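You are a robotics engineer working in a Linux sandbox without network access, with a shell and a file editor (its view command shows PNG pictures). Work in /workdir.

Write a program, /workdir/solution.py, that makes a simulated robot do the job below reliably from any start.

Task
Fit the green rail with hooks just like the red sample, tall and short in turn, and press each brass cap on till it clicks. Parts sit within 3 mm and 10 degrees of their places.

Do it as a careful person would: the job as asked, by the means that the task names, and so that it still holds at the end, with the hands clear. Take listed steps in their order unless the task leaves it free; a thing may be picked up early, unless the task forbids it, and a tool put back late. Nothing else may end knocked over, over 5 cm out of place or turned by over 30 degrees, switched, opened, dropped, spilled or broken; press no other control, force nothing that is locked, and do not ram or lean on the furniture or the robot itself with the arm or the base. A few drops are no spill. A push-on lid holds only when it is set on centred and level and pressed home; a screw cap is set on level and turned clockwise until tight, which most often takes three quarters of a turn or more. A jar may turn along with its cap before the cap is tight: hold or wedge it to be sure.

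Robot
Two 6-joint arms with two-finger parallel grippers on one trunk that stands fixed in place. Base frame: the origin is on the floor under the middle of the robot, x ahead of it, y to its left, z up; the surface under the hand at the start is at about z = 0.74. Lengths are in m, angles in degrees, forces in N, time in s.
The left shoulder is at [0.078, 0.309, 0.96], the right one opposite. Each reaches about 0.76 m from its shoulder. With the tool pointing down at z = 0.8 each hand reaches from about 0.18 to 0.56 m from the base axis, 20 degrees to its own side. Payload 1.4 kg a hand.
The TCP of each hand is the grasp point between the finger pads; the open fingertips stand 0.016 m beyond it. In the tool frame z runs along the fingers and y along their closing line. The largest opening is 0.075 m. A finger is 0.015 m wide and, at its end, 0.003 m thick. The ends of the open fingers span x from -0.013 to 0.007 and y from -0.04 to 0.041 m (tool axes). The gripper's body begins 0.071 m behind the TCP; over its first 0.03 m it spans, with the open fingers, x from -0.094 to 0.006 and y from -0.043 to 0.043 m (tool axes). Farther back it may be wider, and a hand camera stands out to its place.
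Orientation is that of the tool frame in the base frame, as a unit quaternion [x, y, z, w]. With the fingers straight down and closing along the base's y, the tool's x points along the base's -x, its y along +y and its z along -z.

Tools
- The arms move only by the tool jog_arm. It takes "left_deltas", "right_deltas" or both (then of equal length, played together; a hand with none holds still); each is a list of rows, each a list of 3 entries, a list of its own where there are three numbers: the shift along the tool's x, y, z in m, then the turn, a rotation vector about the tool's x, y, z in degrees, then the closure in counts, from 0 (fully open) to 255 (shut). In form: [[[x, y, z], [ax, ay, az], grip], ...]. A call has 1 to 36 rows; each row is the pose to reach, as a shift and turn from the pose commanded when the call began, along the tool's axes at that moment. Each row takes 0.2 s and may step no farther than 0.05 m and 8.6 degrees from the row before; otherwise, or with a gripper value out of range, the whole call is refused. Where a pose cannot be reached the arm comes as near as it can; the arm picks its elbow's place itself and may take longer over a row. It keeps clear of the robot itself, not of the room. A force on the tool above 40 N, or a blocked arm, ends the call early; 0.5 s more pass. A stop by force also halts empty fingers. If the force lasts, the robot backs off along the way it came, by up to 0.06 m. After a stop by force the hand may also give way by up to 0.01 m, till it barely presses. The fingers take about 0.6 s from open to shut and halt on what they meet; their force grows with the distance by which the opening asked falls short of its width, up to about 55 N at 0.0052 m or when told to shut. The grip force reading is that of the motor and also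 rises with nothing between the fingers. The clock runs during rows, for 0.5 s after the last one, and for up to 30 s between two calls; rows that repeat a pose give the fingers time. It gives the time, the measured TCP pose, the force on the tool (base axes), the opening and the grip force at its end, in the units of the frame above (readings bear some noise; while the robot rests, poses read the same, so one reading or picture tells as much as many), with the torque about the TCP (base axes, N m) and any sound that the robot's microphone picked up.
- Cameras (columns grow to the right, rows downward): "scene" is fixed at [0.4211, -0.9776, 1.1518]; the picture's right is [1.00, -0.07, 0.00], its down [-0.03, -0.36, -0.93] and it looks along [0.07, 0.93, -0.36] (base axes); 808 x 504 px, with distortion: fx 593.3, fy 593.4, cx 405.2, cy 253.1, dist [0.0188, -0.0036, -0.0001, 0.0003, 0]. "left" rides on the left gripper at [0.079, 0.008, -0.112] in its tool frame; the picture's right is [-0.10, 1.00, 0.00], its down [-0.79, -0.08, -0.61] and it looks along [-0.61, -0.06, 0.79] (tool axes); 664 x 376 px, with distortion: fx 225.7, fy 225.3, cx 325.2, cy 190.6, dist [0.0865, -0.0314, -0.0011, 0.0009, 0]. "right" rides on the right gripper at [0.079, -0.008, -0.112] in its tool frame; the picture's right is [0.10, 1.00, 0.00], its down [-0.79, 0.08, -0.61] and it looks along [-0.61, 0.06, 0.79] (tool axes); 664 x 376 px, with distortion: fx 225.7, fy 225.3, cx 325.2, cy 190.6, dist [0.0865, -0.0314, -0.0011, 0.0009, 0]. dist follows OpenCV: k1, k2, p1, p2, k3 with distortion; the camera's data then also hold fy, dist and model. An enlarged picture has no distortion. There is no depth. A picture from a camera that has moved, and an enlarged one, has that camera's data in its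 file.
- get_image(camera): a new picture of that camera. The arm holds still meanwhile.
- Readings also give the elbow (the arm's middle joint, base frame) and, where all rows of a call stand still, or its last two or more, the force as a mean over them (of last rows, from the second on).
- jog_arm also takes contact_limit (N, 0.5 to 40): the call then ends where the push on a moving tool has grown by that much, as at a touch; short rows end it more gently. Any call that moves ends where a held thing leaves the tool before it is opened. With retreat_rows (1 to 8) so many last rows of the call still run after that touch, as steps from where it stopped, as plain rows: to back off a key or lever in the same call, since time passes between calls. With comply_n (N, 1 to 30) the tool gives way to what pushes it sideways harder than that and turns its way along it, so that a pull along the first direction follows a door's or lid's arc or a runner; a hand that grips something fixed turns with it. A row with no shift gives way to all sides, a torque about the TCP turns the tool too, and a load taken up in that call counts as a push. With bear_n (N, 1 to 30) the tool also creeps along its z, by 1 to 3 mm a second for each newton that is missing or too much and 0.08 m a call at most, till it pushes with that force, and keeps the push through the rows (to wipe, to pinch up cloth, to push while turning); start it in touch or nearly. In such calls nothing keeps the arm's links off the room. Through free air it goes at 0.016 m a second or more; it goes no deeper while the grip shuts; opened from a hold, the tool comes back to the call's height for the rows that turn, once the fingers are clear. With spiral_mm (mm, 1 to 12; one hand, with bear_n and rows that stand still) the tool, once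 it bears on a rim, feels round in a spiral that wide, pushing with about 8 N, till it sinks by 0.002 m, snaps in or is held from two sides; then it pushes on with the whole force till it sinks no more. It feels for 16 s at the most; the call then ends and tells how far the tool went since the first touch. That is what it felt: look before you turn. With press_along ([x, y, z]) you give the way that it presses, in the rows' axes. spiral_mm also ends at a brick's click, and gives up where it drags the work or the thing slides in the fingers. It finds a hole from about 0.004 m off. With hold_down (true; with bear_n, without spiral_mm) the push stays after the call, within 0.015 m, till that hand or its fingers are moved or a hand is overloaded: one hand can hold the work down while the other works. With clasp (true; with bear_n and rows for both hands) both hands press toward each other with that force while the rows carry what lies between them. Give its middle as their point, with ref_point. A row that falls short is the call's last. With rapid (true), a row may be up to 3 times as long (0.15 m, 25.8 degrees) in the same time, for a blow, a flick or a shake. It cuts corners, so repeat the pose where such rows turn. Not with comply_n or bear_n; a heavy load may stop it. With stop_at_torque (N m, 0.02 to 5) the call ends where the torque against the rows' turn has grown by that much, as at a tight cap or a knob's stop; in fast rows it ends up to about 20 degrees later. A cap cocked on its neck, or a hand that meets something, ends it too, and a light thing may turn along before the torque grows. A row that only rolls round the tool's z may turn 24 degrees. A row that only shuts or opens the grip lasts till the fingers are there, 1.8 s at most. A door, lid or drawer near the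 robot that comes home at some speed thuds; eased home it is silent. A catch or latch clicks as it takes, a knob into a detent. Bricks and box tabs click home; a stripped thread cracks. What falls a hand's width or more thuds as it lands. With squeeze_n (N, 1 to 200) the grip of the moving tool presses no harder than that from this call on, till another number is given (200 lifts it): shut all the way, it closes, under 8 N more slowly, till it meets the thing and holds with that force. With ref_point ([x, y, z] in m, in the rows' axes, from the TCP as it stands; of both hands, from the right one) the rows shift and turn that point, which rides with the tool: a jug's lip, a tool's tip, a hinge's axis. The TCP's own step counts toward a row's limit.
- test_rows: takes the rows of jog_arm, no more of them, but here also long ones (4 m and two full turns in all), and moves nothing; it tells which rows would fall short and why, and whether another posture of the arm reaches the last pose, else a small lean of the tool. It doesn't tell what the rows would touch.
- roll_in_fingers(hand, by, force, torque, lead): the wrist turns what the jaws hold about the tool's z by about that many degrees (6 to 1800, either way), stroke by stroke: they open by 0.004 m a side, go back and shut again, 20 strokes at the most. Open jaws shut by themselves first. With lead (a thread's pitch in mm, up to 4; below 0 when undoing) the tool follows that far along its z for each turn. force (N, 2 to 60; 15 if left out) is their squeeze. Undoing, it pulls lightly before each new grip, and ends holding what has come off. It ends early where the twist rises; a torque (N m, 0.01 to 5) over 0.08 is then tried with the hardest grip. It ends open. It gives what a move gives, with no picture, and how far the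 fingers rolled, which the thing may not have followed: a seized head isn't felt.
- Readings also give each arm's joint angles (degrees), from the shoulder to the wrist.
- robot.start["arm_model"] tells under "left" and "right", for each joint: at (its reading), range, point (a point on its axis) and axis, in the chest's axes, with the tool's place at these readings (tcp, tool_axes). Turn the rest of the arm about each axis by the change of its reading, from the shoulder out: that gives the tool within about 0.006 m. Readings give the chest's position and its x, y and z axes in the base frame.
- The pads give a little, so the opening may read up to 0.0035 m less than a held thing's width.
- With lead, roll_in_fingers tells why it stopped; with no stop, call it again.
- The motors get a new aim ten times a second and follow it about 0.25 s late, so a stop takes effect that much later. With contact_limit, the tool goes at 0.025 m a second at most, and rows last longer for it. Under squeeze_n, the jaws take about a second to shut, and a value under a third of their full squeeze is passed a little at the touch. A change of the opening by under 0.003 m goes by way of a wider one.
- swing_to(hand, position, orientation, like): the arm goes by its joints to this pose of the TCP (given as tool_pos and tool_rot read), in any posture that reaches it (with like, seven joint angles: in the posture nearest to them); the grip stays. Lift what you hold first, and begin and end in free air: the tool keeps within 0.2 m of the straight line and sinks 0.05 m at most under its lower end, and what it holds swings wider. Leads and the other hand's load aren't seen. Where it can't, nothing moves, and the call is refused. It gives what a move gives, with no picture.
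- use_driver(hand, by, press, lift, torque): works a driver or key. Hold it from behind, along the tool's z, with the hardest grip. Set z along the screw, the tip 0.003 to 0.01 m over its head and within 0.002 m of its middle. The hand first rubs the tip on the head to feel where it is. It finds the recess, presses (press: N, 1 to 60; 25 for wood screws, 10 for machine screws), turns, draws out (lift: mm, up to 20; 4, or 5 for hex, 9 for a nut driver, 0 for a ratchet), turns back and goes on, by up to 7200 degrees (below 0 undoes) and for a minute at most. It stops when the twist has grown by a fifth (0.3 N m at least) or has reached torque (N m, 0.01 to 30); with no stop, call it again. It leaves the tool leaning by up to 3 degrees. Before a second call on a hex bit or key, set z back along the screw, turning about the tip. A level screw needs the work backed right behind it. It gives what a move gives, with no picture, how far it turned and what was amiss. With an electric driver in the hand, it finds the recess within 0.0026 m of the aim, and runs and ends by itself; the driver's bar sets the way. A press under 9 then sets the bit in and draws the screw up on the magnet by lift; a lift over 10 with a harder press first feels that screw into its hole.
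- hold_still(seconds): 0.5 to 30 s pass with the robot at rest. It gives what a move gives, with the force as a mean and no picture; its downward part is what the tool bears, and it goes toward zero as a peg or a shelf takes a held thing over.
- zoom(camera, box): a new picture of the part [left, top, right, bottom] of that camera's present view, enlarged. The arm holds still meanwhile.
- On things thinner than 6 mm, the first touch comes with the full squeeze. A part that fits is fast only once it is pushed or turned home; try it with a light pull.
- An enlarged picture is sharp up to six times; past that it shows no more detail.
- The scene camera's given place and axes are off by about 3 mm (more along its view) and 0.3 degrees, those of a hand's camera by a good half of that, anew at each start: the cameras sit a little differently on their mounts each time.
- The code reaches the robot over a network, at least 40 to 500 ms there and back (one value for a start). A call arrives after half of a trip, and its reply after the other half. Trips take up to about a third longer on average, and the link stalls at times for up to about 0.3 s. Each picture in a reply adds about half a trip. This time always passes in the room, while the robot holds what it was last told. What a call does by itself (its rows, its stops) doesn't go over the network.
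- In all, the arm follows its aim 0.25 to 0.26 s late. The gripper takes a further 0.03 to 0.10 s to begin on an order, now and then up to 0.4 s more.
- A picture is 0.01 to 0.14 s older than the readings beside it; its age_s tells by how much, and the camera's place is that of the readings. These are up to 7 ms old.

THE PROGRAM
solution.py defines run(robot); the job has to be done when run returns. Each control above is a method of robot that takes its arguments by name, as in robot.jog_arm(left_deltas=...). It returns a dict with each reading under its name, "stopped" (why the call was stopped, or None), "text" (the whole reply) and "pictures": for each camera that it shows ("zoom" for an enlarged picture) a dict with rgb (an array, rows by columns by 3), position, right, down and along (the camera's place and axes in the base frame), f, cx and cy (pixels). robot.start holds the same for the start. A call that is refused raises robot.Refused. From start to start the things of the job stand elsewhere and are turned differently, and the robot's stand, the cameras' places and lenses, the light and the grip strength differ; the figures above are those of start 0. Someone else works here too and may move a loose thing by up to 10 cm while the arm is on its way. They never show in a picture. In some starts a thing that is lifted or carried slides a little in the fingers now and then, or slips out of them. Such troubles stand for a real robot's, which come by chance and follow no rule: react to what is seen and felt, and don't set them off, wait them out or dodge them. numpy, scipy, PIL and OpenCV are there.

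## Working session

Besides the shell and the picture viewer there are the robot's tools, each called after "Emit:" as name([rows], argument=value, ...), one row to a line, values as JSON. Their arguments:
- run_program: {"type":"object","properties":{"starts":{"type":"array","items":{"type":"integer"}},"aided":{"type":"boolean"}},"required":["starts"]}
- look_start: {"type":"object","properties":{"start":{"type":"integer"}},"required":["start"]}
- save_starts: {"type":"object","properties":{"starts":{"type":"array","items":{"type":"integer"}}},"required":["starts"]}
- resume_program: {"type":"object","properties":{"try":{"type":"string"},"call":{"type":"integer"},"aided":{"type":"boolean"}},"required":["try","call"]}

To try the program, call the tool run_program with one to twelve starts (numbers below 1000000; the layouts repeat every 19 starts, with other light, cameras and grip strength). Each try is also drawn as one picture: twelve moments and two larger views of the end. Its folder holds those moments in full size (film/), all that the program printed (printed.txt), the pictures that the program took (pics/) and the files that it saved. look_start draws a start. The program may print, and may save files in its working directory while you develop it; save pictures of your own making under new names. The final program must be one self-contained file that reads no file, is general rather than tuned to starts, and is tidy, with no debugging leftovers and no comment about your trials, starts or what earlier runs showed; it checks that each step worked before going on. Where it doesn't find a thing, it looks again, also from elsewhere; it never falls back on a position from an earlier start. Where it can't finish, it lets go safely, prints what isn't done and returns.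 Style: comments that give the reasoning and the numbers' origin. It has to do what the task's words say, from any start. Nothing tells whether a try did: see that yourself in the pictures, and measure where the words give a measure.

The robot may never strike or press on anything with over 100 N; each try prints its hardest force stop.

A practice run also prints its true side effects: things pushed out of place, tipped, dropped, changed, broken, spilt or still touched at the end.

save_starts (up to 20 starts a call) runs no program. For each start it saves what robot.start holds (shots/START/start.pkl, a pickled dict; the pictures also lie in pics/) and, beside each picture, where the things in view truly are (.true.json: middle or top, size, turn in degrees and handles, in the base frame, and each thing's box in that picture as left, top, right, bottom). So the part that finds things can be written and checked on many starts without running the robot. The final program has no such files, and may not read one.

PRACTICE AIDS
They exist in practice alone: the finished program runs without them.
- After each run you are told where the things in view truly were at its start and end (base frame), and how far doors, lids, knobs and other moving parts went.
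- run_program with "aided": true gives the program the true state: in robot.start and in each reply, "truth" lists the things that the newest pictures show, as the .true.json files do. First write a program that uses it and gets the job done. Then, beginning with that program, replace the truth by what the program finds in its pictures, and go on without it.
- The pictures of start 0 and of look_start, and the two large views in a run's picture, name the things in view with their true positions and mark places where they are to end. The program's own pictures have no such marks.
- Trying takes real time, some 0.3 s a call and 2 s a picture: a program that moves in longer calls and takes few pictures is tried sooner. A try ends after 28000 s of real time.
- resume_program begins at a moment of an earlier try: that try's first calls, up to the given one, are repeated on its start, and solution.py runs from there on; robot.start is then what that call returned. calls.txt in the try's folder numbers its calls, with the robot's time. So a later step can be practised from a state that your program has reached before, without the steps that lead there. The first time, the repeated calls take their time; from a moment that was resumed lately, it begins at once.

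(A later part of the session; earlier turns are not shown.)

```bash
cd /workdir && cat src/03_shapes.py src/04_arm.py
```

```text
# ---------------------------------------------------------------- shapes

def rail_marks(picture, rail, reach, bare_studs):
    """Marks on the rail's green outline and on the steel tips of its bare studs."""
    corners = np.array([[1, -1], [1, 1], [-1, 1], [-1, -1], [1, -1]]) * RAIL_HALF
    edge, run = along_line(np.c_[corners, np.full(5, RAIL_Z)], 4 * MM)
    keep = (abs(edge[:, 1, None] - STUDS[:, 1]).min(1) > 13 * MM)          # grooves notch the outline
    keep &= (RAIL_HALF - abs(edge[:, :2])).max(1) > 8 * MM
    edge, run = apply(rail, edge[keep]), run[keep] @ rail[:3, :3].T
    normals = -picture.normals(edge, run)
    # On a side that faces the camera, the green reaches down to the wooden frame.
    low = edge + Z * (FRAME_Z - RAIL_Z)
    facing = dot(picture.project(low)[0] - picture.project(edge)[0], normals) > 0
    edge = np.where(facing[:, None], low, edge)
    offsets, fall = find_edges(picture, np.clip((picture.green + 0.12) / 0.42, 0, 1), edge, normals, reach)
    marks = [(edge, normals, offsets, (fall > 0.55) * np.where(facing, 0.15, 0.4))]

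    for tip in apply(rail, STUDS[bare_studs] - Z * MM) if reach < 8 * MM else []:
        pixel, scale = picture.project(tip)
        line = np.linspace(-1, 1, 41) * (reach + 5 * MM)
        grid = np.stack(np.meshgrid(line, line), -1)
        yellow = picture.sample(picture.yellow, pixel + grid * scale)
        steel = np.clip((np.median(yellow) - yellow - 0.08) / 0.08, 0, 1)
        area = steel.sum() * (line[1] - line[0]) ** 2
        alone = steel.sum() - steel[2:-2, 2:-2].sum() < 1
        # The 6 mm cone covers 28 square millimetres from above, less from the side.
        if picture.sample(picture.clear, pixel + grid * scale).min() > 0.99 and alone and 8 < area / MM ** 2 < 45:
            middle = (grid * steel[..., None]).sum((0, 1)) / steel.sum()
            marks.append((np.array([tip, tip]), np.eye(2), middle, np.full(2, 3.0)))
    return tuple(np.concatenate(column) for column in zip(*marks))


class Fingertips:
    """The ends of the open fingers as their own camera sees them: they show how it sits on its mount."""
    centre = Z * TIP_Z

    def __init__(self, opening):
        rows = []                            # a point on the outline, the outline's run, and the way out
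        for side in (-1, 1):
            rows += [([x * MM, side * opening / 2, TIP_Z], X, -side * Y) for x in range(-4, 4)]
            rows += [([5.6 * MM, side * (opening / 2 + y * MM), TIP_Z - 0.6 * MM], Y, X) for y in (0.7, 1.1, 1.5, 1.9)]
        self.points, self.runs, self.outward = (np.array(column) for column in zip(*rows))

    def marks(self, picture, tool, reach):
        points = apply(tool, self.points)
        normals = picture.normals(points, self.runs @ tool[:3, :3].T)
        outward = picture.project(apply(tool, self.points + self.outward * MM))[0] - picture.project(points)[0]
        normals *= np.sign(dot(normals, outward))[:, None]
        dark = 1 - np.exp(picture.light - np.percentile(picture.light, 80))
        offsets, fall = find_edges(picture, dark, points, normals, reach)
        return points, normals, offsets, np.clip((fall - 0.15) / 0.2, 0, 1)


class Hook:
    """Bent wire. Origin: on the ground between the two uprights; x runs along the foot to the eye."""
    radius = 1.2 * MM
    half_gauge = 5.9 * MM
    eye = np.array([30.7, 0, 0]) * MM        # the middle of the eye, where the stud belongs
    bar_x = 25.4 * MM
    bend = np.array([6.5, 9.6]) * MM         # the top leans forward by the first over the second
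    width = 2 * (half_gauge + radius)
    least_match, good_match = 0.62, 0.9

    def __init__(self, name, height):
        self.name, self.height = name, height
        r, g, top = self.radius, self.half_gauge, height - self.radius
        arc = [[self.eye[0] + g * np.cos(a), g * np.sin(a), r] for a in np.linspace(0, np.pi / 2, 7)]
        cut = 1.3 * MM                       # stands for the rounded corners
        half = np.array(arc + [[cut, g, r], [0, g, r + cut], [0, g, top - self.bend[1]],
                               [self.bend[0] - cut / 2, g, top - cut], [self.bend[0], g - cut, top]])
        loop = along_line(np.r_[half, half[::-1] * [1, -1, 1]], 1.6 * MM)
        bar = along_line([[self.bar_x, r - g, r], [self.bar_x, g - r, r]], 1.6 * MM)
        self.points, self.runs = np.r_[loop[0], bar[0]], np.r_[loop[1], bar[1]]
        self.centre = self.points.mean(0)
        self.distant = np.linalg.norm(self.points[:, None] - self.points, axis=2) > 7 * MM

    def marks(self, picture, frame, reach):
        """The middle of the grey line that lies nearest to each point of the wire."""
        points = apply(frame, self.points)
        normals = picture.normals(points, self.runs @ frame[:3, :3].T)
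        count = int(reach / (0.2 * MM)) + 14
        offsets = np.arange(-count, count + 1) * 0.2 * MM
        wire = picture.profiles(picture.wire, points, normals, offsets)
        beside = uniform_filter1d(wire, 5, axis=1)
        left, right = np.roll(beside, 9, 1), np.roll(beside, -9, 1)
        ridge = uniform_filter1d(wire, 11, axis=1) - (left + right) / 4 - np.maximum(left, right) / 2
        ridge *= picture.profiles(picture.clear, points, normals, offsets)
        offsets, height = best_offsets(ridge, offsets, reach)
        # Where two wires run together in the picture, the middle of their joint line is neither's.
        pixels, scale = picture.project(points)
        near = np.linalg.norm(pixels[:, None] - pixels, axis=2) < 3 * MM * scale
        weights = np.clip((height - 0.02) / 0.08, 0, 1) * np.where((near & self.distant).any(1), 0.15, 1)
        return points, normals, offsets, weights * picture.shows(points)

    def cover(self, picture, frame, margin):
        """The pixels that it takes up."""
        pixels, scale = picture.project(apply(frame, self.points))
        mask = np.zeros(picture.clear.shape, np.uint8)
        for pixel, radius in zip(np.round(pixels * 4), (self.radius + margin) * scale * 4 + 2):
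            cv2.circle(mask, (int(pixel[0]), int(pixel[1])), int(radius), 1, -1, shift=2)
        return mask > 0

    def match(self, picture, frame):
        """0 to 1: how much of the wire in view lies on steel."""
        points = apply(frame, self.points)
        steel = picture.sample(picture.steel, picture.project(points[picture.shows(points)])[0])
        return np.sqrt(steel).sum() / max(len(steel), 20)


class Cap:
    """A brass dome on a short cylinder. Origin: the middle of its flat face, where the hole is."""
    name = "cap"
    radius = 0.0                             # its points lie on its surface
    width, height = 22 * MM, 14 * MM
    band = 8.7 * MM                          # height of the cylinder
    hole_radius = 4.3 * MM
    least_match, good_match = 0.3, 0.65
    outline = np.array([[11, 0], [11, 8.7], [9.9, 10.9], [6.1, 13.4], [0, 14]]) * MM      # radius and height

    def __init__(self):
        rings = np.r_[[[5 * MM, 0], [self.width / 2, self.band / 2]], self.outline]
        self.circle = rot(np.outer(np.arange(24) * 15 * DEG, Z)) @ X
        self.points = np.vstack([self.circle * r + Z * z for r, z in rings])
        self.centre = Z * self.height / 2

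    def silhouette(self, picture, frame):
        """Points of its outline as the camera sees it, and the outward normals in the picture."""
        sight = apply(frame, self.centre) - picture.camera[:3, 3]
        across = unit(np.cross(sight, picture.camera[:3, 0]))
        outward = rot(np.outer(np.arange(60) * 6 * DEG, unit(sight))) @ across
        axis = frame[:3, 2]
        # Tangent planes pass through the camera, so their normals lean toward it.
        normal = unit(outward - sight * 10 * MM / dot(sight, sight))
        radial = normal - np.outer(normal @ axis, axis)
        reach = np.c_[np.linalg.norm(radial, axis=1), normal @ axis] @ self.outline.T
        r, z = self.outline[reach.argmax(1)].T
        points = frame[:3, 3] + unit(radial) * r[:, None] + np.outer(z, axis)
        return points, picture.normals(points, np.cross(sight, outward))

    def marks(self, picture, frame, reach):
        points, normals = self.silhouette(picture, frame)
        offsets, fall = find_edges(picture, picture.brass, points, normals, reach)
        return points, normals, offsets, np.clip((fall - 0.15) / 0.5, 0, 1)

    def cover(self, picture, frame, margin):
        """The pixels that it takes up."""
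        points, normals = self.silhouette(picture, frame)
        pixels, scale = picture.project(points)
        outline = np.round((pixels + normals * margin * scale[:, None]) * 4).astype(np.int32)
        mask = np.zeros(picture.clear.shape, np.uint8)
        return cv2.fillConvexPoly(mask, cv2.convexHull(outline), 1, shift=2) > 0

    def match(self, picture, frame):
        """0 to 1: how much of the outline in view lies on an edge of brass."""
        points, _, offsets, weights = self.marks(picture, frame, 1.5 * MM)
        near = np.exp(-0.5 * (offsets / (0.2 * MM + 0.6 / picture.project(points)[1])) ** 2)
        return (near * weights).sum() / max(picture.shows(points).sum(), 20)


TALL, SHORT, CAP = Hook("tall hook", 50.7 * MM), Hook("short hook", 28.8 * MM), Cap()


# ---------------------------------------------------------------- arms

class Linkage:
    """Closed-form kinematics: a turret, three parallel hinges, a sideways hinge and a roll."""

    def __init__(self, start, side):
        model, chest = start["arm_model"][side], np.array(start["chest position"])
        real = [0, 1, 3, 4, 5, 6]                        # the third of the seven entries is a dummy
        points, axes = np.array(model["point"])[real] + chest, np.array(model["axis"])[real]
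        tool = pose(model["tcp"] + chest, np.array(model["tool_axes"]).T)
        wrist = points[5] + axes[5] * dot(points[4] - points[5], axes[5])
        self.base = np.r_[points[0, :2], points[1, 2]]
        self.lengths = np.linalg.norm(np.diff([self.base, *points[1:4], wrist], axis=0), axis=1)
        self.wrist = apply(inv(tool), wrist)
        now = self.angles(tool)
        signs = np.sign(dot(self.chain(now)[1], axes))
        travel = (np.array(model["range"])[real] - np.array(model["at"])[real, None]) * DEG
        self.low, self.high = np.sort(now[:, None] + signs[:, None] * travel, axis=1).T
        self.low[2] = 14 * DEG                           # a straighter elbow is near the singular pose

    def angles(self, tool):
        """Joint angles, elbow up, for one or many tool poses. Out of reach, the elbow is straight."""
        offset, upper, lower, drop = self.lengths
        wrist, z = apply(tool, self.wrist) - self.base, tool[..., :3, 2]
        out = unit(wrist * [1, 1, 0])
        hinge = np.cross(Z, out)
        cross = unit(np.cross(hinge, z))
        link = np.cross(cross, hinge)
        r, h = dot(wrist - drop * link, out) - offset, (wrist - drop * link)[..., 2]
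        elbow = np.arccos(np.clip((r ** 2 + h ** 2 - upper ** 2 - lower ** 2) / (2 * upper * lower), -1, 1))
        shoulder = np.arctan2(r, h) - np.arctan2(lower * np.sin(elbow), upper + lower * np.cos(elbow))
        sideways = np.arcsin(np.clip(dot(z, hinge), -1, 1))
        pitch = np.pi - np.arctan2(dot(link, out), -link[..., 2]) - shoulder - elbow
        roll = np.arctan2(dot(np.cross(cross, tool[..., :3, 0]), z), dot(cross, tool[..., :3, 0]))
        return np.stack([np.arctan2(out[..., 1], out[..., 0]), shoulder, elbow, pitch, sideways, roll], -1)

    def chain(self, angles):
        """The tool's pose, and each joint's axis and a point on it."""
        place, turn, axes, points = self.base, np.eye(3), [], []
        links = np.r_[self.lengths, 0, 0][:, None] * [X, Z, Z, Z, Z, Z]
        for angle, axis, link in zip(angles, (Z, Y, Y, Y, -X, Z), links):
            axes.append(turn @ axis)
            points.append(place)
            turn = turn @ rot(axis * angle)
            place = place + turn @ link
        return pose(place - turn @ self.wrist, turn), np.array(axes), np.array(points)

    def room(self, tool):
        """The least angle that any joint has left at the poses; negative out of reach."""
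        angles = self.angles(tool)
        return np.minimum(angles - self.low, self.high - angles).min(-1)


class Calibration:
    """A Kalman filter for how far the hand truly is from where the motors say."""
    # What each error may be, in the order of the columns of effects(); sized from fits to rail views.
    SPREAD = np.r_[np.array([2.0, 0.6, 0.6, 2.5, 2.5, 3.5]) * DEG,    # the joints' zeros
                   np.array([0.6, 0.4, 1.0, 0.4]) * DEG,              # their sag under the arm's weight
                   np.full(3, 12 * MM), 0.4 * DEG, 1.0 * DEG,         # the arm's foot against the rail
                   np.full(3, 1.0 * MM), np.full(2, 0.3 * DEG),       # the camera against the hand
                   np.full(3, 0.5 * MM), np.full(3, 0.1 * DEG)]       # the rest, which holds only nearby

    def __init__(self, linkage):
        self.linkage = linkage
        self.forget()

    def forget(self):
        self.errors, self.covariance = np.zeros(len(self.SPREAD)), np.diag(self.SPREAD ** 2)

    def effects(self, read, centre):
        """The twist of the hand about centre that each error causes."""
        _, axes, points = self.linkage.chain(self.linkage.angles(read))
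        tcp, tool_axes = read[:3, 3], read[:3, :3].T

        def turns(about, through):
            return np.c_[np.cross(about, centre - through), about]

        def shifts(along):
            return np.c_[along, np.zeros((3, 3))]

        # Rough masses (kg) of upper arm, forearm, wrist and hand: only the pattern of the torques matters.
        middles = [points[1:3].mean(0), points[2:4].mean(0), points[4], points[4] + 0.06 * tool_axes[2]]
        masses = [1.4, 1.0, 0.7, 0.7]
        torques = [sum(m * np.cross(Z, c - points[j + 1]) @ axes[j + 1] for m, c in zip(masses[j:], middles[j:]))
                   for j in range(4)]
        loads = np.array(torques) / [1.0, 0.8, 0.2, 0.1]              # as shares of their usual size
        joints = turns(axes, points)
        return np.vstack([joints, joints[1:5] * loads[:, None], shifts(np.eye(3)), turns([X, Y], points[0]),
                          shifts(tool_axes), turns(tool_axes[:2], tcp), shifts(np.eye(3)), turns(np.eye(3), tcp)]).T

    def true(self, read, errors=None):
        twist = self.effects(read, read[:3, 3]) @ (self.errors if errors is None else errors)
        return twisted(read, twist, read[:3, 3])

    def to_read(self, true):
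        """What the motors must read for the hand to be truly at a pose."""
        read = true
        for _ in range(3):
            read = true @ inv(self.true(read)) @ read
        return read

    def travelled(self, distance):
        """Let the part that holds only nearby fade over some 0.2 m."""
        keep = np.ones(len(self.SPREAD))
        keep[-6:] = np.exp(-distance / 0.2)
        self.errors = self.errors * keep
        self.covariance = self.covariance * np.outer(keep, keep) + np.diag(self.SPREAD ** 2 * (1 - keep ** 2))

    def touched(self, read, point, height):
        """Take in that a point of the hand (tool frame) bears on a surface. False if that cannot be."""
        slope = self.effects(read, apply(read, point))[2]
        miss = height - apply(self.true(read), point)[2]
        log("touch", apply(read, point), "miss", round(miss * 1000, 1), "sigma", round(1000 * np.sqrt(slope @ self.covariance @ slope), 1))
        if abs(miss) > 11 * MM:
            return False
        gain = self.covariance @ slope / (slope @ self.covariance @ slope + (0.4 * MM) ** 2)
        self.errors = self.errors + gain * miss
        self.covariance = self.covariance - np.outer(gain, slope @ self.covariance)
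        return True

    def learn(self, picture, rail, bare_studs, reaches, guess=None):
        """Take in a picture of the rail, and correct that picture's camera. False if no rail fits."""
        firmness, errors = inv(self.covariance), self.errors if guess is None else guess
        # A narrow rail tells little about the tilt round its length, however many marks it gives.
        doubt = np.diag(np.r_[np.full(3, 0.2 * MM), np.array([0.15, 2.0, 0.15]) * DEG] ** 2)
        fits = False
        for reach in np.array(reaches) * MM:
            picture.camera = self.true(picture.read, errors) @ picture.mount
            marks = rail_marks(picture, rail, reach, bare_studs)
            found = marks[3] > 0
            if found.sum() < 15:
                break
            centre = marks[0][found].mean(0)
            effects = self.effects(picture.read, centre)
            matrix, vector = normal_equations(picture, marks, centre, reach)
            soften = inv(np.eye(6) * max(1.0, reach / MM / 2) ** 2 + matrix @ doubt)
            total = firmness + effects.T @ soften @ matrix @ effects
            errors = errors + np.linalg.solve(total, firmness @ (self.errors - errors) - effects.T @ soften @ vector)
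        else:
            fits = bool(np.median(abs(marks[2][found])) < 0.6 * MM + 0.7 / picture.scale)
        if fits:
            self.errors, self.covariance = errors, inv(total)
        picture.camera = self.true(picture.read) @ picture.mount
        return fits


class Arm:
    """One arm with its camera. Poses that go in and come out are true ones, not the motors' readings."""
    ROW_SHIFT, ROW_TURN = 0.035, 7 * DEG         # per row; jog_arm allows 0.05 m and 8.6 degrees
    STIFFNESS = 2.5 / MM                         # newtons of push for each metre that the arm lags its command

    def __init__(self, robot, side):
        self.robot, self.side, self.reply = robot, side, robot.start
        self.sign = 1 if side == "left" else -1
        self.linkage = Linkage(robot.start, side)
        self.calibration = Calibration(self.linkage)
        self.lens = robot.start["pictures"][side]
        self.mount = inv(self.read) @ camera_pose(self.lens)
        self.gains = np.ones(3, np.float32)
        self.command, self.grip = self.read, 0
        self.held = None                         # a Part, with its pose in the tool frame
        self.gripped = 0.0                       # the opening at which it was taken
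        self.clicks = 0

    @property
    def read(self):
        turn = Rotation.from_quat(self.reply[self.side + "_tool_rot"]).as_matrix()
        return pose(self.reply[self.side + "_tool_pos"], turn)

    @property
    def tool(self):
        return self.calibration.true(self.read)

    @property
    def opening(self):
        return self.reply[self.side + "_opening"]

    @property
    def push(self):
        """The upward force on the hand, good to 2 or 3 N."""
        return self.reply[self.side + "_ft_force"][2]

    def play(self, commands, **options):
        """Send poses as rows."""
        while commands:
            steps = inv(self.command) @ np.array(commands[:36])
            # A row's turn is a rotation vector from the call's start, so a call stays under half a turn.
            steps = steps[np.cumsum(np.linalg.norm(rotvec(steps), axis=1) > 150 * DEG) == 0]
            rows = [[step[:3, 3].tolist(), (rotvec(step) / DEG).tolist(), self.grip] for step in steps]
            self.reply = self.robot.jog_arm(**{self.side + "_deltas": rows}, **options)
            distance, angle = apart(self.command, commands[len(rows) - 1])
            self.calibration.travelled(distance + 0.2 * angle)
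            self.command, commands = commands[len(rows) - 1], commands[len(rows):]
            self.clicks += bool(re.search("heard:.*(snap|click)", self.reply["text"]))
            if self.reply["stopped"] or "out of reach" in self.reply["text"]:
                self.command = self.read
                raise Failed(self.reply["stopped"] or f"the {self.side} arm fell short of a pose")

    def line(self, goal, row_shift):
        """Commands from the present one straight to goal."""
        distance, angle = apart(self.command, goal)
        count = int(max(distance / row_shift, angle / self.ROW_TURN)) + 1
        twist = np.r_[goal[:3, 3] - self.command[:3, 3], rotvec(goal @ inv(self.command))]
        return [twisted(self.command, twist * (i + 1) / count, self.command[:3, 3]) for i in range(count)]

    def move(self, goal, row_shift=0.02):
        """Go straight to a pose."""
        self.play(self.line(self.calibration.to_read(goal), row_shift))

    def rise(self):
        """Go straight up to the safe height."""
        self.move(self.raised(self.calibration.true(self.command)), 0.012)
        self.resync()

    def resync(self):
        """The robot shifts its aim unasked after a push. In free air the reading shows where it now is."""
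        distance, angle = apart(self.command, self.read)
        if distance > 3 * MM or angle > 1.2 * DEG:
            self.command = self.read

    def bottom(self, tool):
        """Height of the lowest point of the hand, with what it holds."""
        return apply(tool, np.vstack([hand_corners(self.opening)] + ([self.held.points] if self.held else [])))[:, 2].min()

    def raised(self, tool, height=CLEAR_Z):
        return shifted(tool, Z * max(0.0, height - self.bottom(tool)))

    def travel(self, goal, height=CLEAR_Z):
        """Go up to a safe height, across and down to a pose. Joints move evenly, so none leaves its range."""
        ends = [self.calibration.true(self.command), goal]
        up, over = (self.calibration.to_read(self.raised(end, height)) for end in ends)
        goal = self.calibration.to_read(goal)
        if self.linkage.room(np.array([over, goal])).min() < 0:
            raise Failed(f"the {self.side} arm cannot reach a pose")
        first, last = self.linkage.angles(up), self.linkage.angles(over)
        floor = min(self.bottom(up), self.bottom(over))
        across = [self.raised(self.linkage.chain(angles)[0], floor) for angles in np.linspace(first, last, 120)]
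        commands = self.line(up, 0.025) if apart(self.command, up)[0] > MM else [self.command]
        for step, following in zip(across, across[1:]):
            distance, angle = apart(commands[-1], following)
            if distance > self.ROW_SHIFT or angle > self.ROW_TURN:
                commands.append(step)
        drop = over[:3, 3] - goal[:3, 3]
        count = int(np.ceil(np.linalg.norm(drop) / 0.02))
        commands += [over] + [shifted(goal, drop * i / count) for i in range(count - 1, 0, -1)] + [goal]
        self.play(commands)
        self.resync()

    def settle(self, goal, within=0.7 * MM):
        """Friction leaves the arm up to 2 mm off its command; move the command by what is missing."""
        goal = self.calibration.to_read(goal)
        for attempt in range(8):
            miss = apply(goal, Z * TIP_Z) - apply(self.read, Z * TIP_Z)
            if np.linalg.norm(miss) < within * (1 + attempt / 10) and apart(self.command, goal)[1] < 0.5 * DEG:
                break
            lead = apply(self.command, Z * TIP_Z) + 0.8 * miss - apply(goal, Z * TIP_Z)
            self.play(self.line(shifted(goal, np.clip(lead, -6 * MM, 6 * MM)), 0.02))

    def lower(self, depth, force, step=1.2 * MM):
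        """Step down till the hand pushes with force (N) or a click is heard. False if depth runs out first.
        Friction alone can feign a small force or a small lag, so it takes both, or a clear lag."""
        push, lag, clicks = self.push, (self.read - self.command)[2, 3], self.clicks
        for _ in range(int(np.ceil(depth / step))):
            self.play([shifted(self.command, -Z * step)])
            behind = (self.read - self.command)[2, 3] - lag
            log("      lower", round(apply(self.tool, Z * TIP_Z)[2] * 1000, 1), round(behind * 1000, 1), round(self.push - push, 1))
            if self.clicks > clicks or behind > (MM if self.push - push > force else 4 * MM + force / self.STIFFNESS):
                return True
        return False

    def set_opening(self, opening):
        """The opening that the next rows ask for."""
        self.grip = int(round(255 * np.clip(1 - opening / MAX_OPENING, 0, 1)))

    def open_to(self, opening, **options):
        self.set_opening(opening)
        self.play([self.command] * 2, **options)

    def look(self, point, times):
        """An enlarged picture around a point."""
        direction = apply(inv(self.tool @ self.mount), point)
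        shot = self.robot.zoom(camera=self.side, box=zoom_box(self.lens, direction, times))["pictures"]["zoom"]
        picture = Picture(shot, self.tool @ self.mount, self.gains, direction[2])
        picture.read, picture.mount, picture.shot = self.read, self.mount, shot
        picture.hide_hand(self.tool, self.opening)
        return picture

    def measure_mount(self):
        """How far the camera is off its given place, from where it sees the fingertips; None if unclear."""
        tips, tool = Fingertips(self.opening), self.tool
        picture = self.look(apply(tool, tips.centre), 4)
        picture.clear[:] = 1
        seen = refine(tips, [picture], tool, np.r_[np.full(3, 3 * MM), np.full(3, 1e-5)], (6, 6, 4, 3, 2, 1, 1))
        _, _, offsets, weights = tips.marks(picture, seen, MM)
        return apply(inv(seen), tool[:3, 3]) if np.mean(weights * (abs(offsets) < 0.4 * MM)) > 0.75 else None
```

```bash
cd /workdir && cat src/05_finding.py
```

```text
# ---------------------------------------------------------------- finding things

# The ways in which a part can rest on a flat surface, as turns from the way it stands on the rail.
HOOK_RESTS = {"upright": np.eye(3), "back": rot(-Y * 90 * DEG), "left side": rot(X * 90 * DEG),
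              "right side": rot(-X * 90 * DEG)}
RESTS = {CAP: {"upright": np.eye(3), "rim": rot(Y * 90 * DEG), "dome": rot(Y * 180 * DEG)},
         TALL: {**HOOK_RESTS, "ends": rot(Y * 122 * DEG)}, SHORT: {**HOOK_RESTS, "ends": rot(Y * 139 * DEG)}}

# How far a pose may be off before a fit (x, y, z, then the turns about them).
RESTING = np.r_[10 * MM, 10 * MM, 4 * MM, 0.7 * DEG, 0.7 * DEG, 20 * DEG]
LEANING = np.r_[10 * MM, 10 * MM, 4 * MM, np.full(3, 20 * DEG)]
SEEN_BEFORE = np.r_[np.full(3, 2 * MM), np.full(3, 0.7 * DEG)]
CLOSE = 2.4 / MM                             # pixels per metre from which a view counts as close


def find_rail(picture):
    """The rail's pose from the green patch of its size, or None."""
    outlines, _ = cv2.findContours((picture.green > 0.22).astype(np.uint8), cv2.RETR_LIST, cv2.CHAIN_APPROX_NONE)
    for outline in sorted(outlines, key=cv2.contourArea, reverse=True)[:12]:
        plan = picture.at_height(outline[:, 0], RAIL_Z - 2 * MM)[:, :2].astype(np.float32)
        middle, (a, b), angle = cv2.minAreaRect(plan)
        if 0.365 < max(a, b) < 0.45 and 0.045 < min(a, b) < 0.08 and cv2.contourArea(plan) > 0.65 * a * b:
            heading = (angle + (90 if a > b else 0) + 90) % 180 - 90
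            return pose([*middle, 0], rot(Z * heading * DEG))
    return None


class Part:
    def __init__(self, shape, frame, rest, pictures=()):
        self.shape, self.pose, self.pictures = shape, frame, list(pictures)
        self.rest = rest                     # a key of RESTS, "leaning", "held" or "fitted"
        self.match = 0.0                     # how well its shape fitted the newest of its pictures

    @property
    def centre(self):
        return apply(self.pose, self.shape.centre)

    @property
    def points(self):
        return apply(self.pose, self.shape.points)

    @cached_property
    def sure(self):
        """Whether close views bear its pose out: one for a part that stands upright, else two."""
        close = [picture for picture in self.pictures if picture.project(self.centre)[1] > CLOSE]
        matches = [self.shape.match(picture, refine(self.shape, [picture], self.pose, SEEN_BEFORE)) for picture in close]
        return sum(match > self.shape.good_match for match in matches) >= (1 if self.rest == "upright" else 2)

    def gap(self, rail):
        """How far it floats over the ground."""
        return (self.points[:, 2] - self.shape.radius - ground(rail, self.points, -1.5 * MM)).min()

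    def has_prop(self, rail, others):
        """Whether a step or another part is near enough to lean on."""
        step = ground(rail, self.points, 6 * MM).max() > ground(rail, self.points, -6 * MM).min()
        on_rail = ground(rail, self.centre) == RAIL_Z
        return step or on_rail or any(cdist(self.points, other.points).min() < 6 * MM for other in others)


def set_on(picture, shape, turns, pixel, level):
    """Poses with the given turns that touch a level surface and have their middle at a pixel."""
    lowest = ((shape.points - shape.centre) @ np.swapaxes(turns, -1, -2))[..., 2].min(-1) - shape.radius
    return pose(picture.at_height(pixel, level - lowest) - turns @ shape.centre, turns)


def levels_at(picture, rail, pixel):
    """The surfaces that a thing at a pixel may stand on: more than one near the board's edge."""
    near = picture.at_height(pixel, BOARD_Z + 5 * MM) + np.array([0 * X, X, -X, Y, -Y]) * 0.02
    return [level for level in np.unique(ground(rail, near)) if level not in (FRAME_Z, STAND_Z)] or [TABLE_Z]


def hook_guesses(picture, rail, steel, box, leaning):
    """The likeliest few poses of a hook within a box of the steel map, by trying them all coarsely."""
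    pixel = box[:2] + box[2:] / 2
    scale = picture.project(picture.at_height(pixel, BOARD_Z + 0.01))[1]
    wide = cv2.GaussianBlur(np.sqrt(steel), (0, 0), 1.3 * MM * scale)
    span = np.maximum(box[2:] / 2 - 18 * MM * scale, 0) + 12 * MM * scale
    shifts = np.array(list(product(*(np.arange(-s, s, max(2 * MM * scale, s / (7 if leaning else 12))) for s in span))))
    pixel = np.average(np.argwhere(steel)[:, ::-1], axis=0, weights=steel[steel > 0])
    levels, guesses, random = levels_at(picture, rail, pixel), [], np.random.default_rng(0)

    def scores(shape, turns, shifts):
        """For each turn (last axis) and shift: how much more wire lies on steel than off it."""
        pixels = picture.project(apply(set_on(picture, shape, turns, pixel, levels[0]), shape.points[::3]))[0]
        spots = (pixels[..., 0] + 1j * pixels[..., 1]).astype(np.complex64)
        # Points that fall together in the picture share one vote.
        votes = 1 / (abs(spots[:, None] - spots[:, :, None]) < 2.4 * MM * scale).sum(2)
        return np.array([dot(picture.sample(wide, pixels + shift[..., None, :]) - 0.22, votes) for shift in shifts])

    for shape in (TALL, SHORT):
        if leaning:
            groups = {"leaning": Rotation.random(2000, random_state=0).as_matrix()}
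        else:
            groups = {name: rot(np.outer(np.arange(0, 360, 8) * DEG, Z)) @ turn for name, turn in RESTS[shape].items()}
        for rest, turns in groups.items():
            table = scores(shape, turns, shifts)
            best = np.argsort(-table.max(0))[:120 if leaning else 1]
            turns, places, values = turns[best], shifts[table.argmax(0)[best]], table.max(0)[best]
            # So few turns in space lie some 15 degrees apart, so each of the best climbs on by small trials.
            for size in np.geomspace(1, 0.2, 150 if leaning else 0):
                new_turns = rot(random.normal(0, 10 * DEG * size, (len(best), 3))) @ turns
                new_places = places + random.normal(0, 2.5 * MM * scale * size, places.shape)
                new_values = scores(shape, new_turns, [new_places])[0]
                up = new_values > values
                turns[up], places[up], values[up] = new_turns[up], new_places[up], new_values[up]
            guesses += [(values[i], shape, rest, turns[i], pixel + places[i]) for i in np.argsort(-values)[:8]]
    guesses.sort(key=lambda guess: -guess[0])
    return [(shape, rest, set_on(picture, shape, turn, at, level))
            for _, shape, rest, turn, at in guesses[:12 if leaning else 4] for level in levels]


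def cap_guesses(picture, rail, pixel, leaning):
    headings = rot(np.outer(np.arange(0, 360, 60) * DEG, Z))
    if leaning:
        turns = [("leaning", heading @ rot(Y * tilt * DEG)) for heading in headings for tilt in (40, 140)]
    else:
        turns = [(rest, RESTS[CAP][rest]) for rest in ("upright", "dome")]
        turns += [("rim", heading @ RESTS[CAP]["rim"]) for heading in headings]
    return [(CAP, rest, set_on(picture, CAP, turn, pixel, level))
            for rest, turn in turns for level in levels_at(picture, rail, pixel)]


def hole_evidence(picture, frame):
    """-0.5 to 0.5: whether a cap's hole shows its sharp rim where this pose has it; 0 if it faces away."""
    if unit(frame[:3, 3] - picture.camera[:3, 3]) @ frame[:3, 2] < 0.3:
        return 0.0
    points = apply(frame, CAP.circle * (CAP.hole_radius - 0.5 * MM))
    normals = picture.normals(points, np.cross(Z, CAP.circle) @ frame[:3, :3].T)
    count = int(0.9 * MM * picture.scale) + 2
    light = picture.profiles(picture.light, points, normals, np.arange(-count, count + 1) / picture.scale)
    sharpness = np.median(abs(np.diff(light, 2, axis=1)).max(1))
    return np.clip((sharpness - 0.03) / 0.05, 0, 1) - 0.5


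def evidence(picture, shape, frame, free):
    """How well a pose explains a picture, about 1 at best. free: the pixels that no other part takes."""
    if shape is CAP:
        return shape.match(picture, frame) + 0.4 * hole_evidence(picture, frame)
    scale = picture.project(apply(frame, shape.centre))[1]
    steel = picture.steel[shape.cover(picture, frame, 0.0) & free & (picture.clear > 0)]
    # A short hook shows about 280 square millimetres of wire.
    return (np.sqrt(steel) - 0.4).sum() / scale ** 2 / (0.6 * 280 * MM ** 2)


def best_fit(guesses, pictures, free, rail, others):
    """Fit the guesses to the newest picture (the first); earlier ones help to choose among the best."""
    fits = []
    for shape, rest, frame in guesses:
        frame = refine(shape, pictures[:1], frame, LEANING if rest == "leaning" else RESTING, (5, 4, 3, 2, 1.5, 1, 1))
        part = Part(shape, frame, rest, pictures)
        # Parts neither float nor sink, most stand upright, and none leans on nothing.
        doubt = max(abs(part.gap(rail)) - 4 * MM, 0) / (40 * MM) + {"upright": 0, "leaning": 0.07, "rim": 0.1}.get(rest, 0.03)
        doubt += 0.25 * (rest == "leaning" and not part.has_prop(rail, others))
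        fits.append([evidence(pictures[0], shape, frame, free), doubt, part])
    fits = sorted(fits, key=lambda fit: fit[1] - fit[0])[:6]
    for fit in fits:
        part = fit[2]
        # Its size in one picture gives the distance less well than the ground on which it lies.
        sight = part.centre - pictures[0].camera[:3, 3]
        part.match = part.shape.match(pictures[0], part.pose)
        part.pose = shifted(part.pose, -sight * np.clip(part.gap(rail), -8 * MM, 8 * MM) / sight[2])
        earlier = [evidence(old, part.shape, refine(part.shape, [old], part.pose, SEEN_BEFORE), True) for old in pictures[1:]]
        fit[0] = np.average([fit[0]] + earlier, weights=[picture.project(part.centre)[1] ** 2 for picture in pictures])
    score, doubt, part = max(fits, key=lambda fit: fit[0] - fit[1])
    return score - doubt, part


class Table:
    """What is known of the parts: those still loose, and those on the rail."""

    def __init__(self, rail):
        self.rail, self.loose, self.fitted = rail, [], []

    def obstacles(self, but=None):
        return [part for part in self.loose + self.fitted if part is not but]

    def in_play(self, place):
        """Whether a loose part may be there: on the table, and not at the sample."""
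        return place[0] > STAND_X and abs(place[1]) < 0.85 and apply(inv(self.rail), place)[0] < SAMPLE_X

    def observe(self, picture):
        """Bring the list of loose parts up to date for all that a picture shows well."""
        free = np.ones(picture.clear.shape, bool)
        for part in self.fitted:
            if picture.shows(part.points).any():
                free &= ~part.shape.cover(picture, part.pose, 2.5 * MM)
        studs = np.ones(free.shape, np.uint8)
        for pixel, scale in zip(*picture.project(apply(self.rail, STUDS - Z * 2 * MM))):
            cv2.circle(studs, (int(pixel[0]), int(pixel[1])), int(5 * MM * scale), 0, -1)
        found = self.find_caps(picture, free)
        found += self.find_hooks(picture, free & (studs > 0))
        for old in list(self.loose):
            again = any((new.shape is CAP) == (old.shape is CAP) and np.linalg.norm(new.centre - old.centre) < 0.015
                        for new in found)
            if again or (self.well_seen(picture, old.points, 0.97) and not self.trace_of(picture, old)):
                self.loose.remove(old)
        self.loose += found

    @staticmethod
    def well_seen(picture, points, share):
        """In view, from no flatter than 17 degrees, and with the wire over two pixels wide."""
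        sight = points.mean(0) - picture.camera[:3, 3]
        sharp = picture.f / np.linalg.norm(sight) > 0.9 / MM
        return sharp and unit(sight)[2] < -0.3 and picture.shows(points).mean() >= share

    @staticmethod
    def trace_of(picture, part):
        """Whether its metal, or brass that hides it, is still where it was."""
        layer = picture.brass if part.shape is CAP else np.maximum(picture.steel, picture.brass)
        return layer[part.shape.cover(picture, part.pose, MM)].mean() > (0.45 if part.shape is CAP else 0.3)

    def identify(self, picture, free, place, is_cap, guesses):
        """The part that best explains a patch. guesses(leaning) gives the poses to start from."""
        known = [part for part in self.loose if (part.shape is CAP) == is_cap
                 and np.linalg.norm(np.cross(part.centre - place, unit(place - picture.camera[:3, 3]))) < 0.02]
        known.sort(key=lambda part: np.linalg.norm(part.centre - place))
        starts = [(part.shape, part.rest, part.pose) for part in known] + guesses(False)
        others = self.obstacles(known[0] if known else None)
        # If it has moved, the earlier pictures mislead: then the new one must do alone.
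        for earlier in [part.pictures[:2] for part in known[:1] if part.pictures] + [[]]:
            score, part = best_fit(starts, [picture] + earlier, free, self.rail, others)
            if part.match < 0.9 or part.rest != "upright" or part.has_prop(self.rail, others):
                other = best_fit(guesses(True), [picture] + earlier, free, self.rail, others)
                part = other[1] if other[0] > score else part
            if part.match > part.shape.least_match:
                return part
        return None

    def find_caps(self, picture, free):
        mask = ((picture.brass > 0.45) & free & (picture.clear > 0)).astype(np.uint8)
        cv2.drawContours(mask, cv2.findContours(mask, cv2.RETR_EXTERNAL, cv2.CHAIN_APPROX_NONE)[0], -1, 1, -1)
        found = []
        for _ in range(12):
            depth = cv2.distanceTransform(np.pad(mask, 1), cv2.DIST_L2, 5)[1:-1, 1:-1]
            _, radius, _, pixel = cv2.minMaxLoc(depth)
            if radius < 4:
                break
            place = picture.at_height(pixel, BOARD_Z + 4 * MM)
            cv2.circle(mask, pixel, int(radius * 1.2), 0, -1)
            # The thickest place of a cap's patch is 7 to 11 mm from its edge, less if a highlight cuts in.
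            if radius < 4.5 * MM * picture.project(place)[1] or not self.in_play(place):
                continue
            if not self.well_seen(picture, place + CAP.points - CAP.centre, 0.8):
                continue
            part = self.identify(picture, free, place, True, lambda leaning: cap_guesses(picture, self.rail, pixel, leaning))
            if part and all(np.linalg.norm(part.centre - other.centre) > 12 * MM for other in found):
                found.append(part)
                cover = CAP.cover(picture, part.pose, 0.7 * MM)
                mask[cover], free[cover] = 0, False
        return found

    def find_hooks(self, picture, free):
        found, left = [], free.copy()
        gap = np.ones((int(5 * MM * picture.scale) + 1,) * 2, np.uint8)     # joins a hook's pieces
        for _ in range(10):
            steel = picture.steel * left
            strong = cv2.medianBlur(((steel > 0.6) & (picture.colour < 0.3)).astype(np.uint8), 3)
            count, labels, boxes, middles = cv2.connectedComponentsWithStats(cv2.dilate(strong, gap))
            places = picture.at_height(np.nan_to_num(middles), BOARD_Z + 6 * MM)
            areas = np.bincount(labels[strong > 0], minlength=count) / picture.project(places)[1] ** 2
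            areas *= [self.in_play(place) and self.well_seen(picture, place[None], 0.0) for place in places]
            best = areas.argmax()
            if areas[best] < 50 * MM ** 2:
                break
            patch = cv2.dilate((labels == best).astype(np.uint8), gap, iterations=14) * steel
            part = self.identify(picture, free, places[best], False,
                                 lambda leaning: hook_guesses(picture, self.rail, patch, boxes[best, :4], leaning))
            cover = part.shape.cover(picture, part.pose, 1.2 * MM) if part else None
            if part and self.well_seen(picture, part.points, 0.8) and evidence(picture, part.shape, part.pose, free) > 0.3:
                found.append(part)
                free, left = free & ~cover, left & ~cover
            else:
                left &= labels != best
        return found
```

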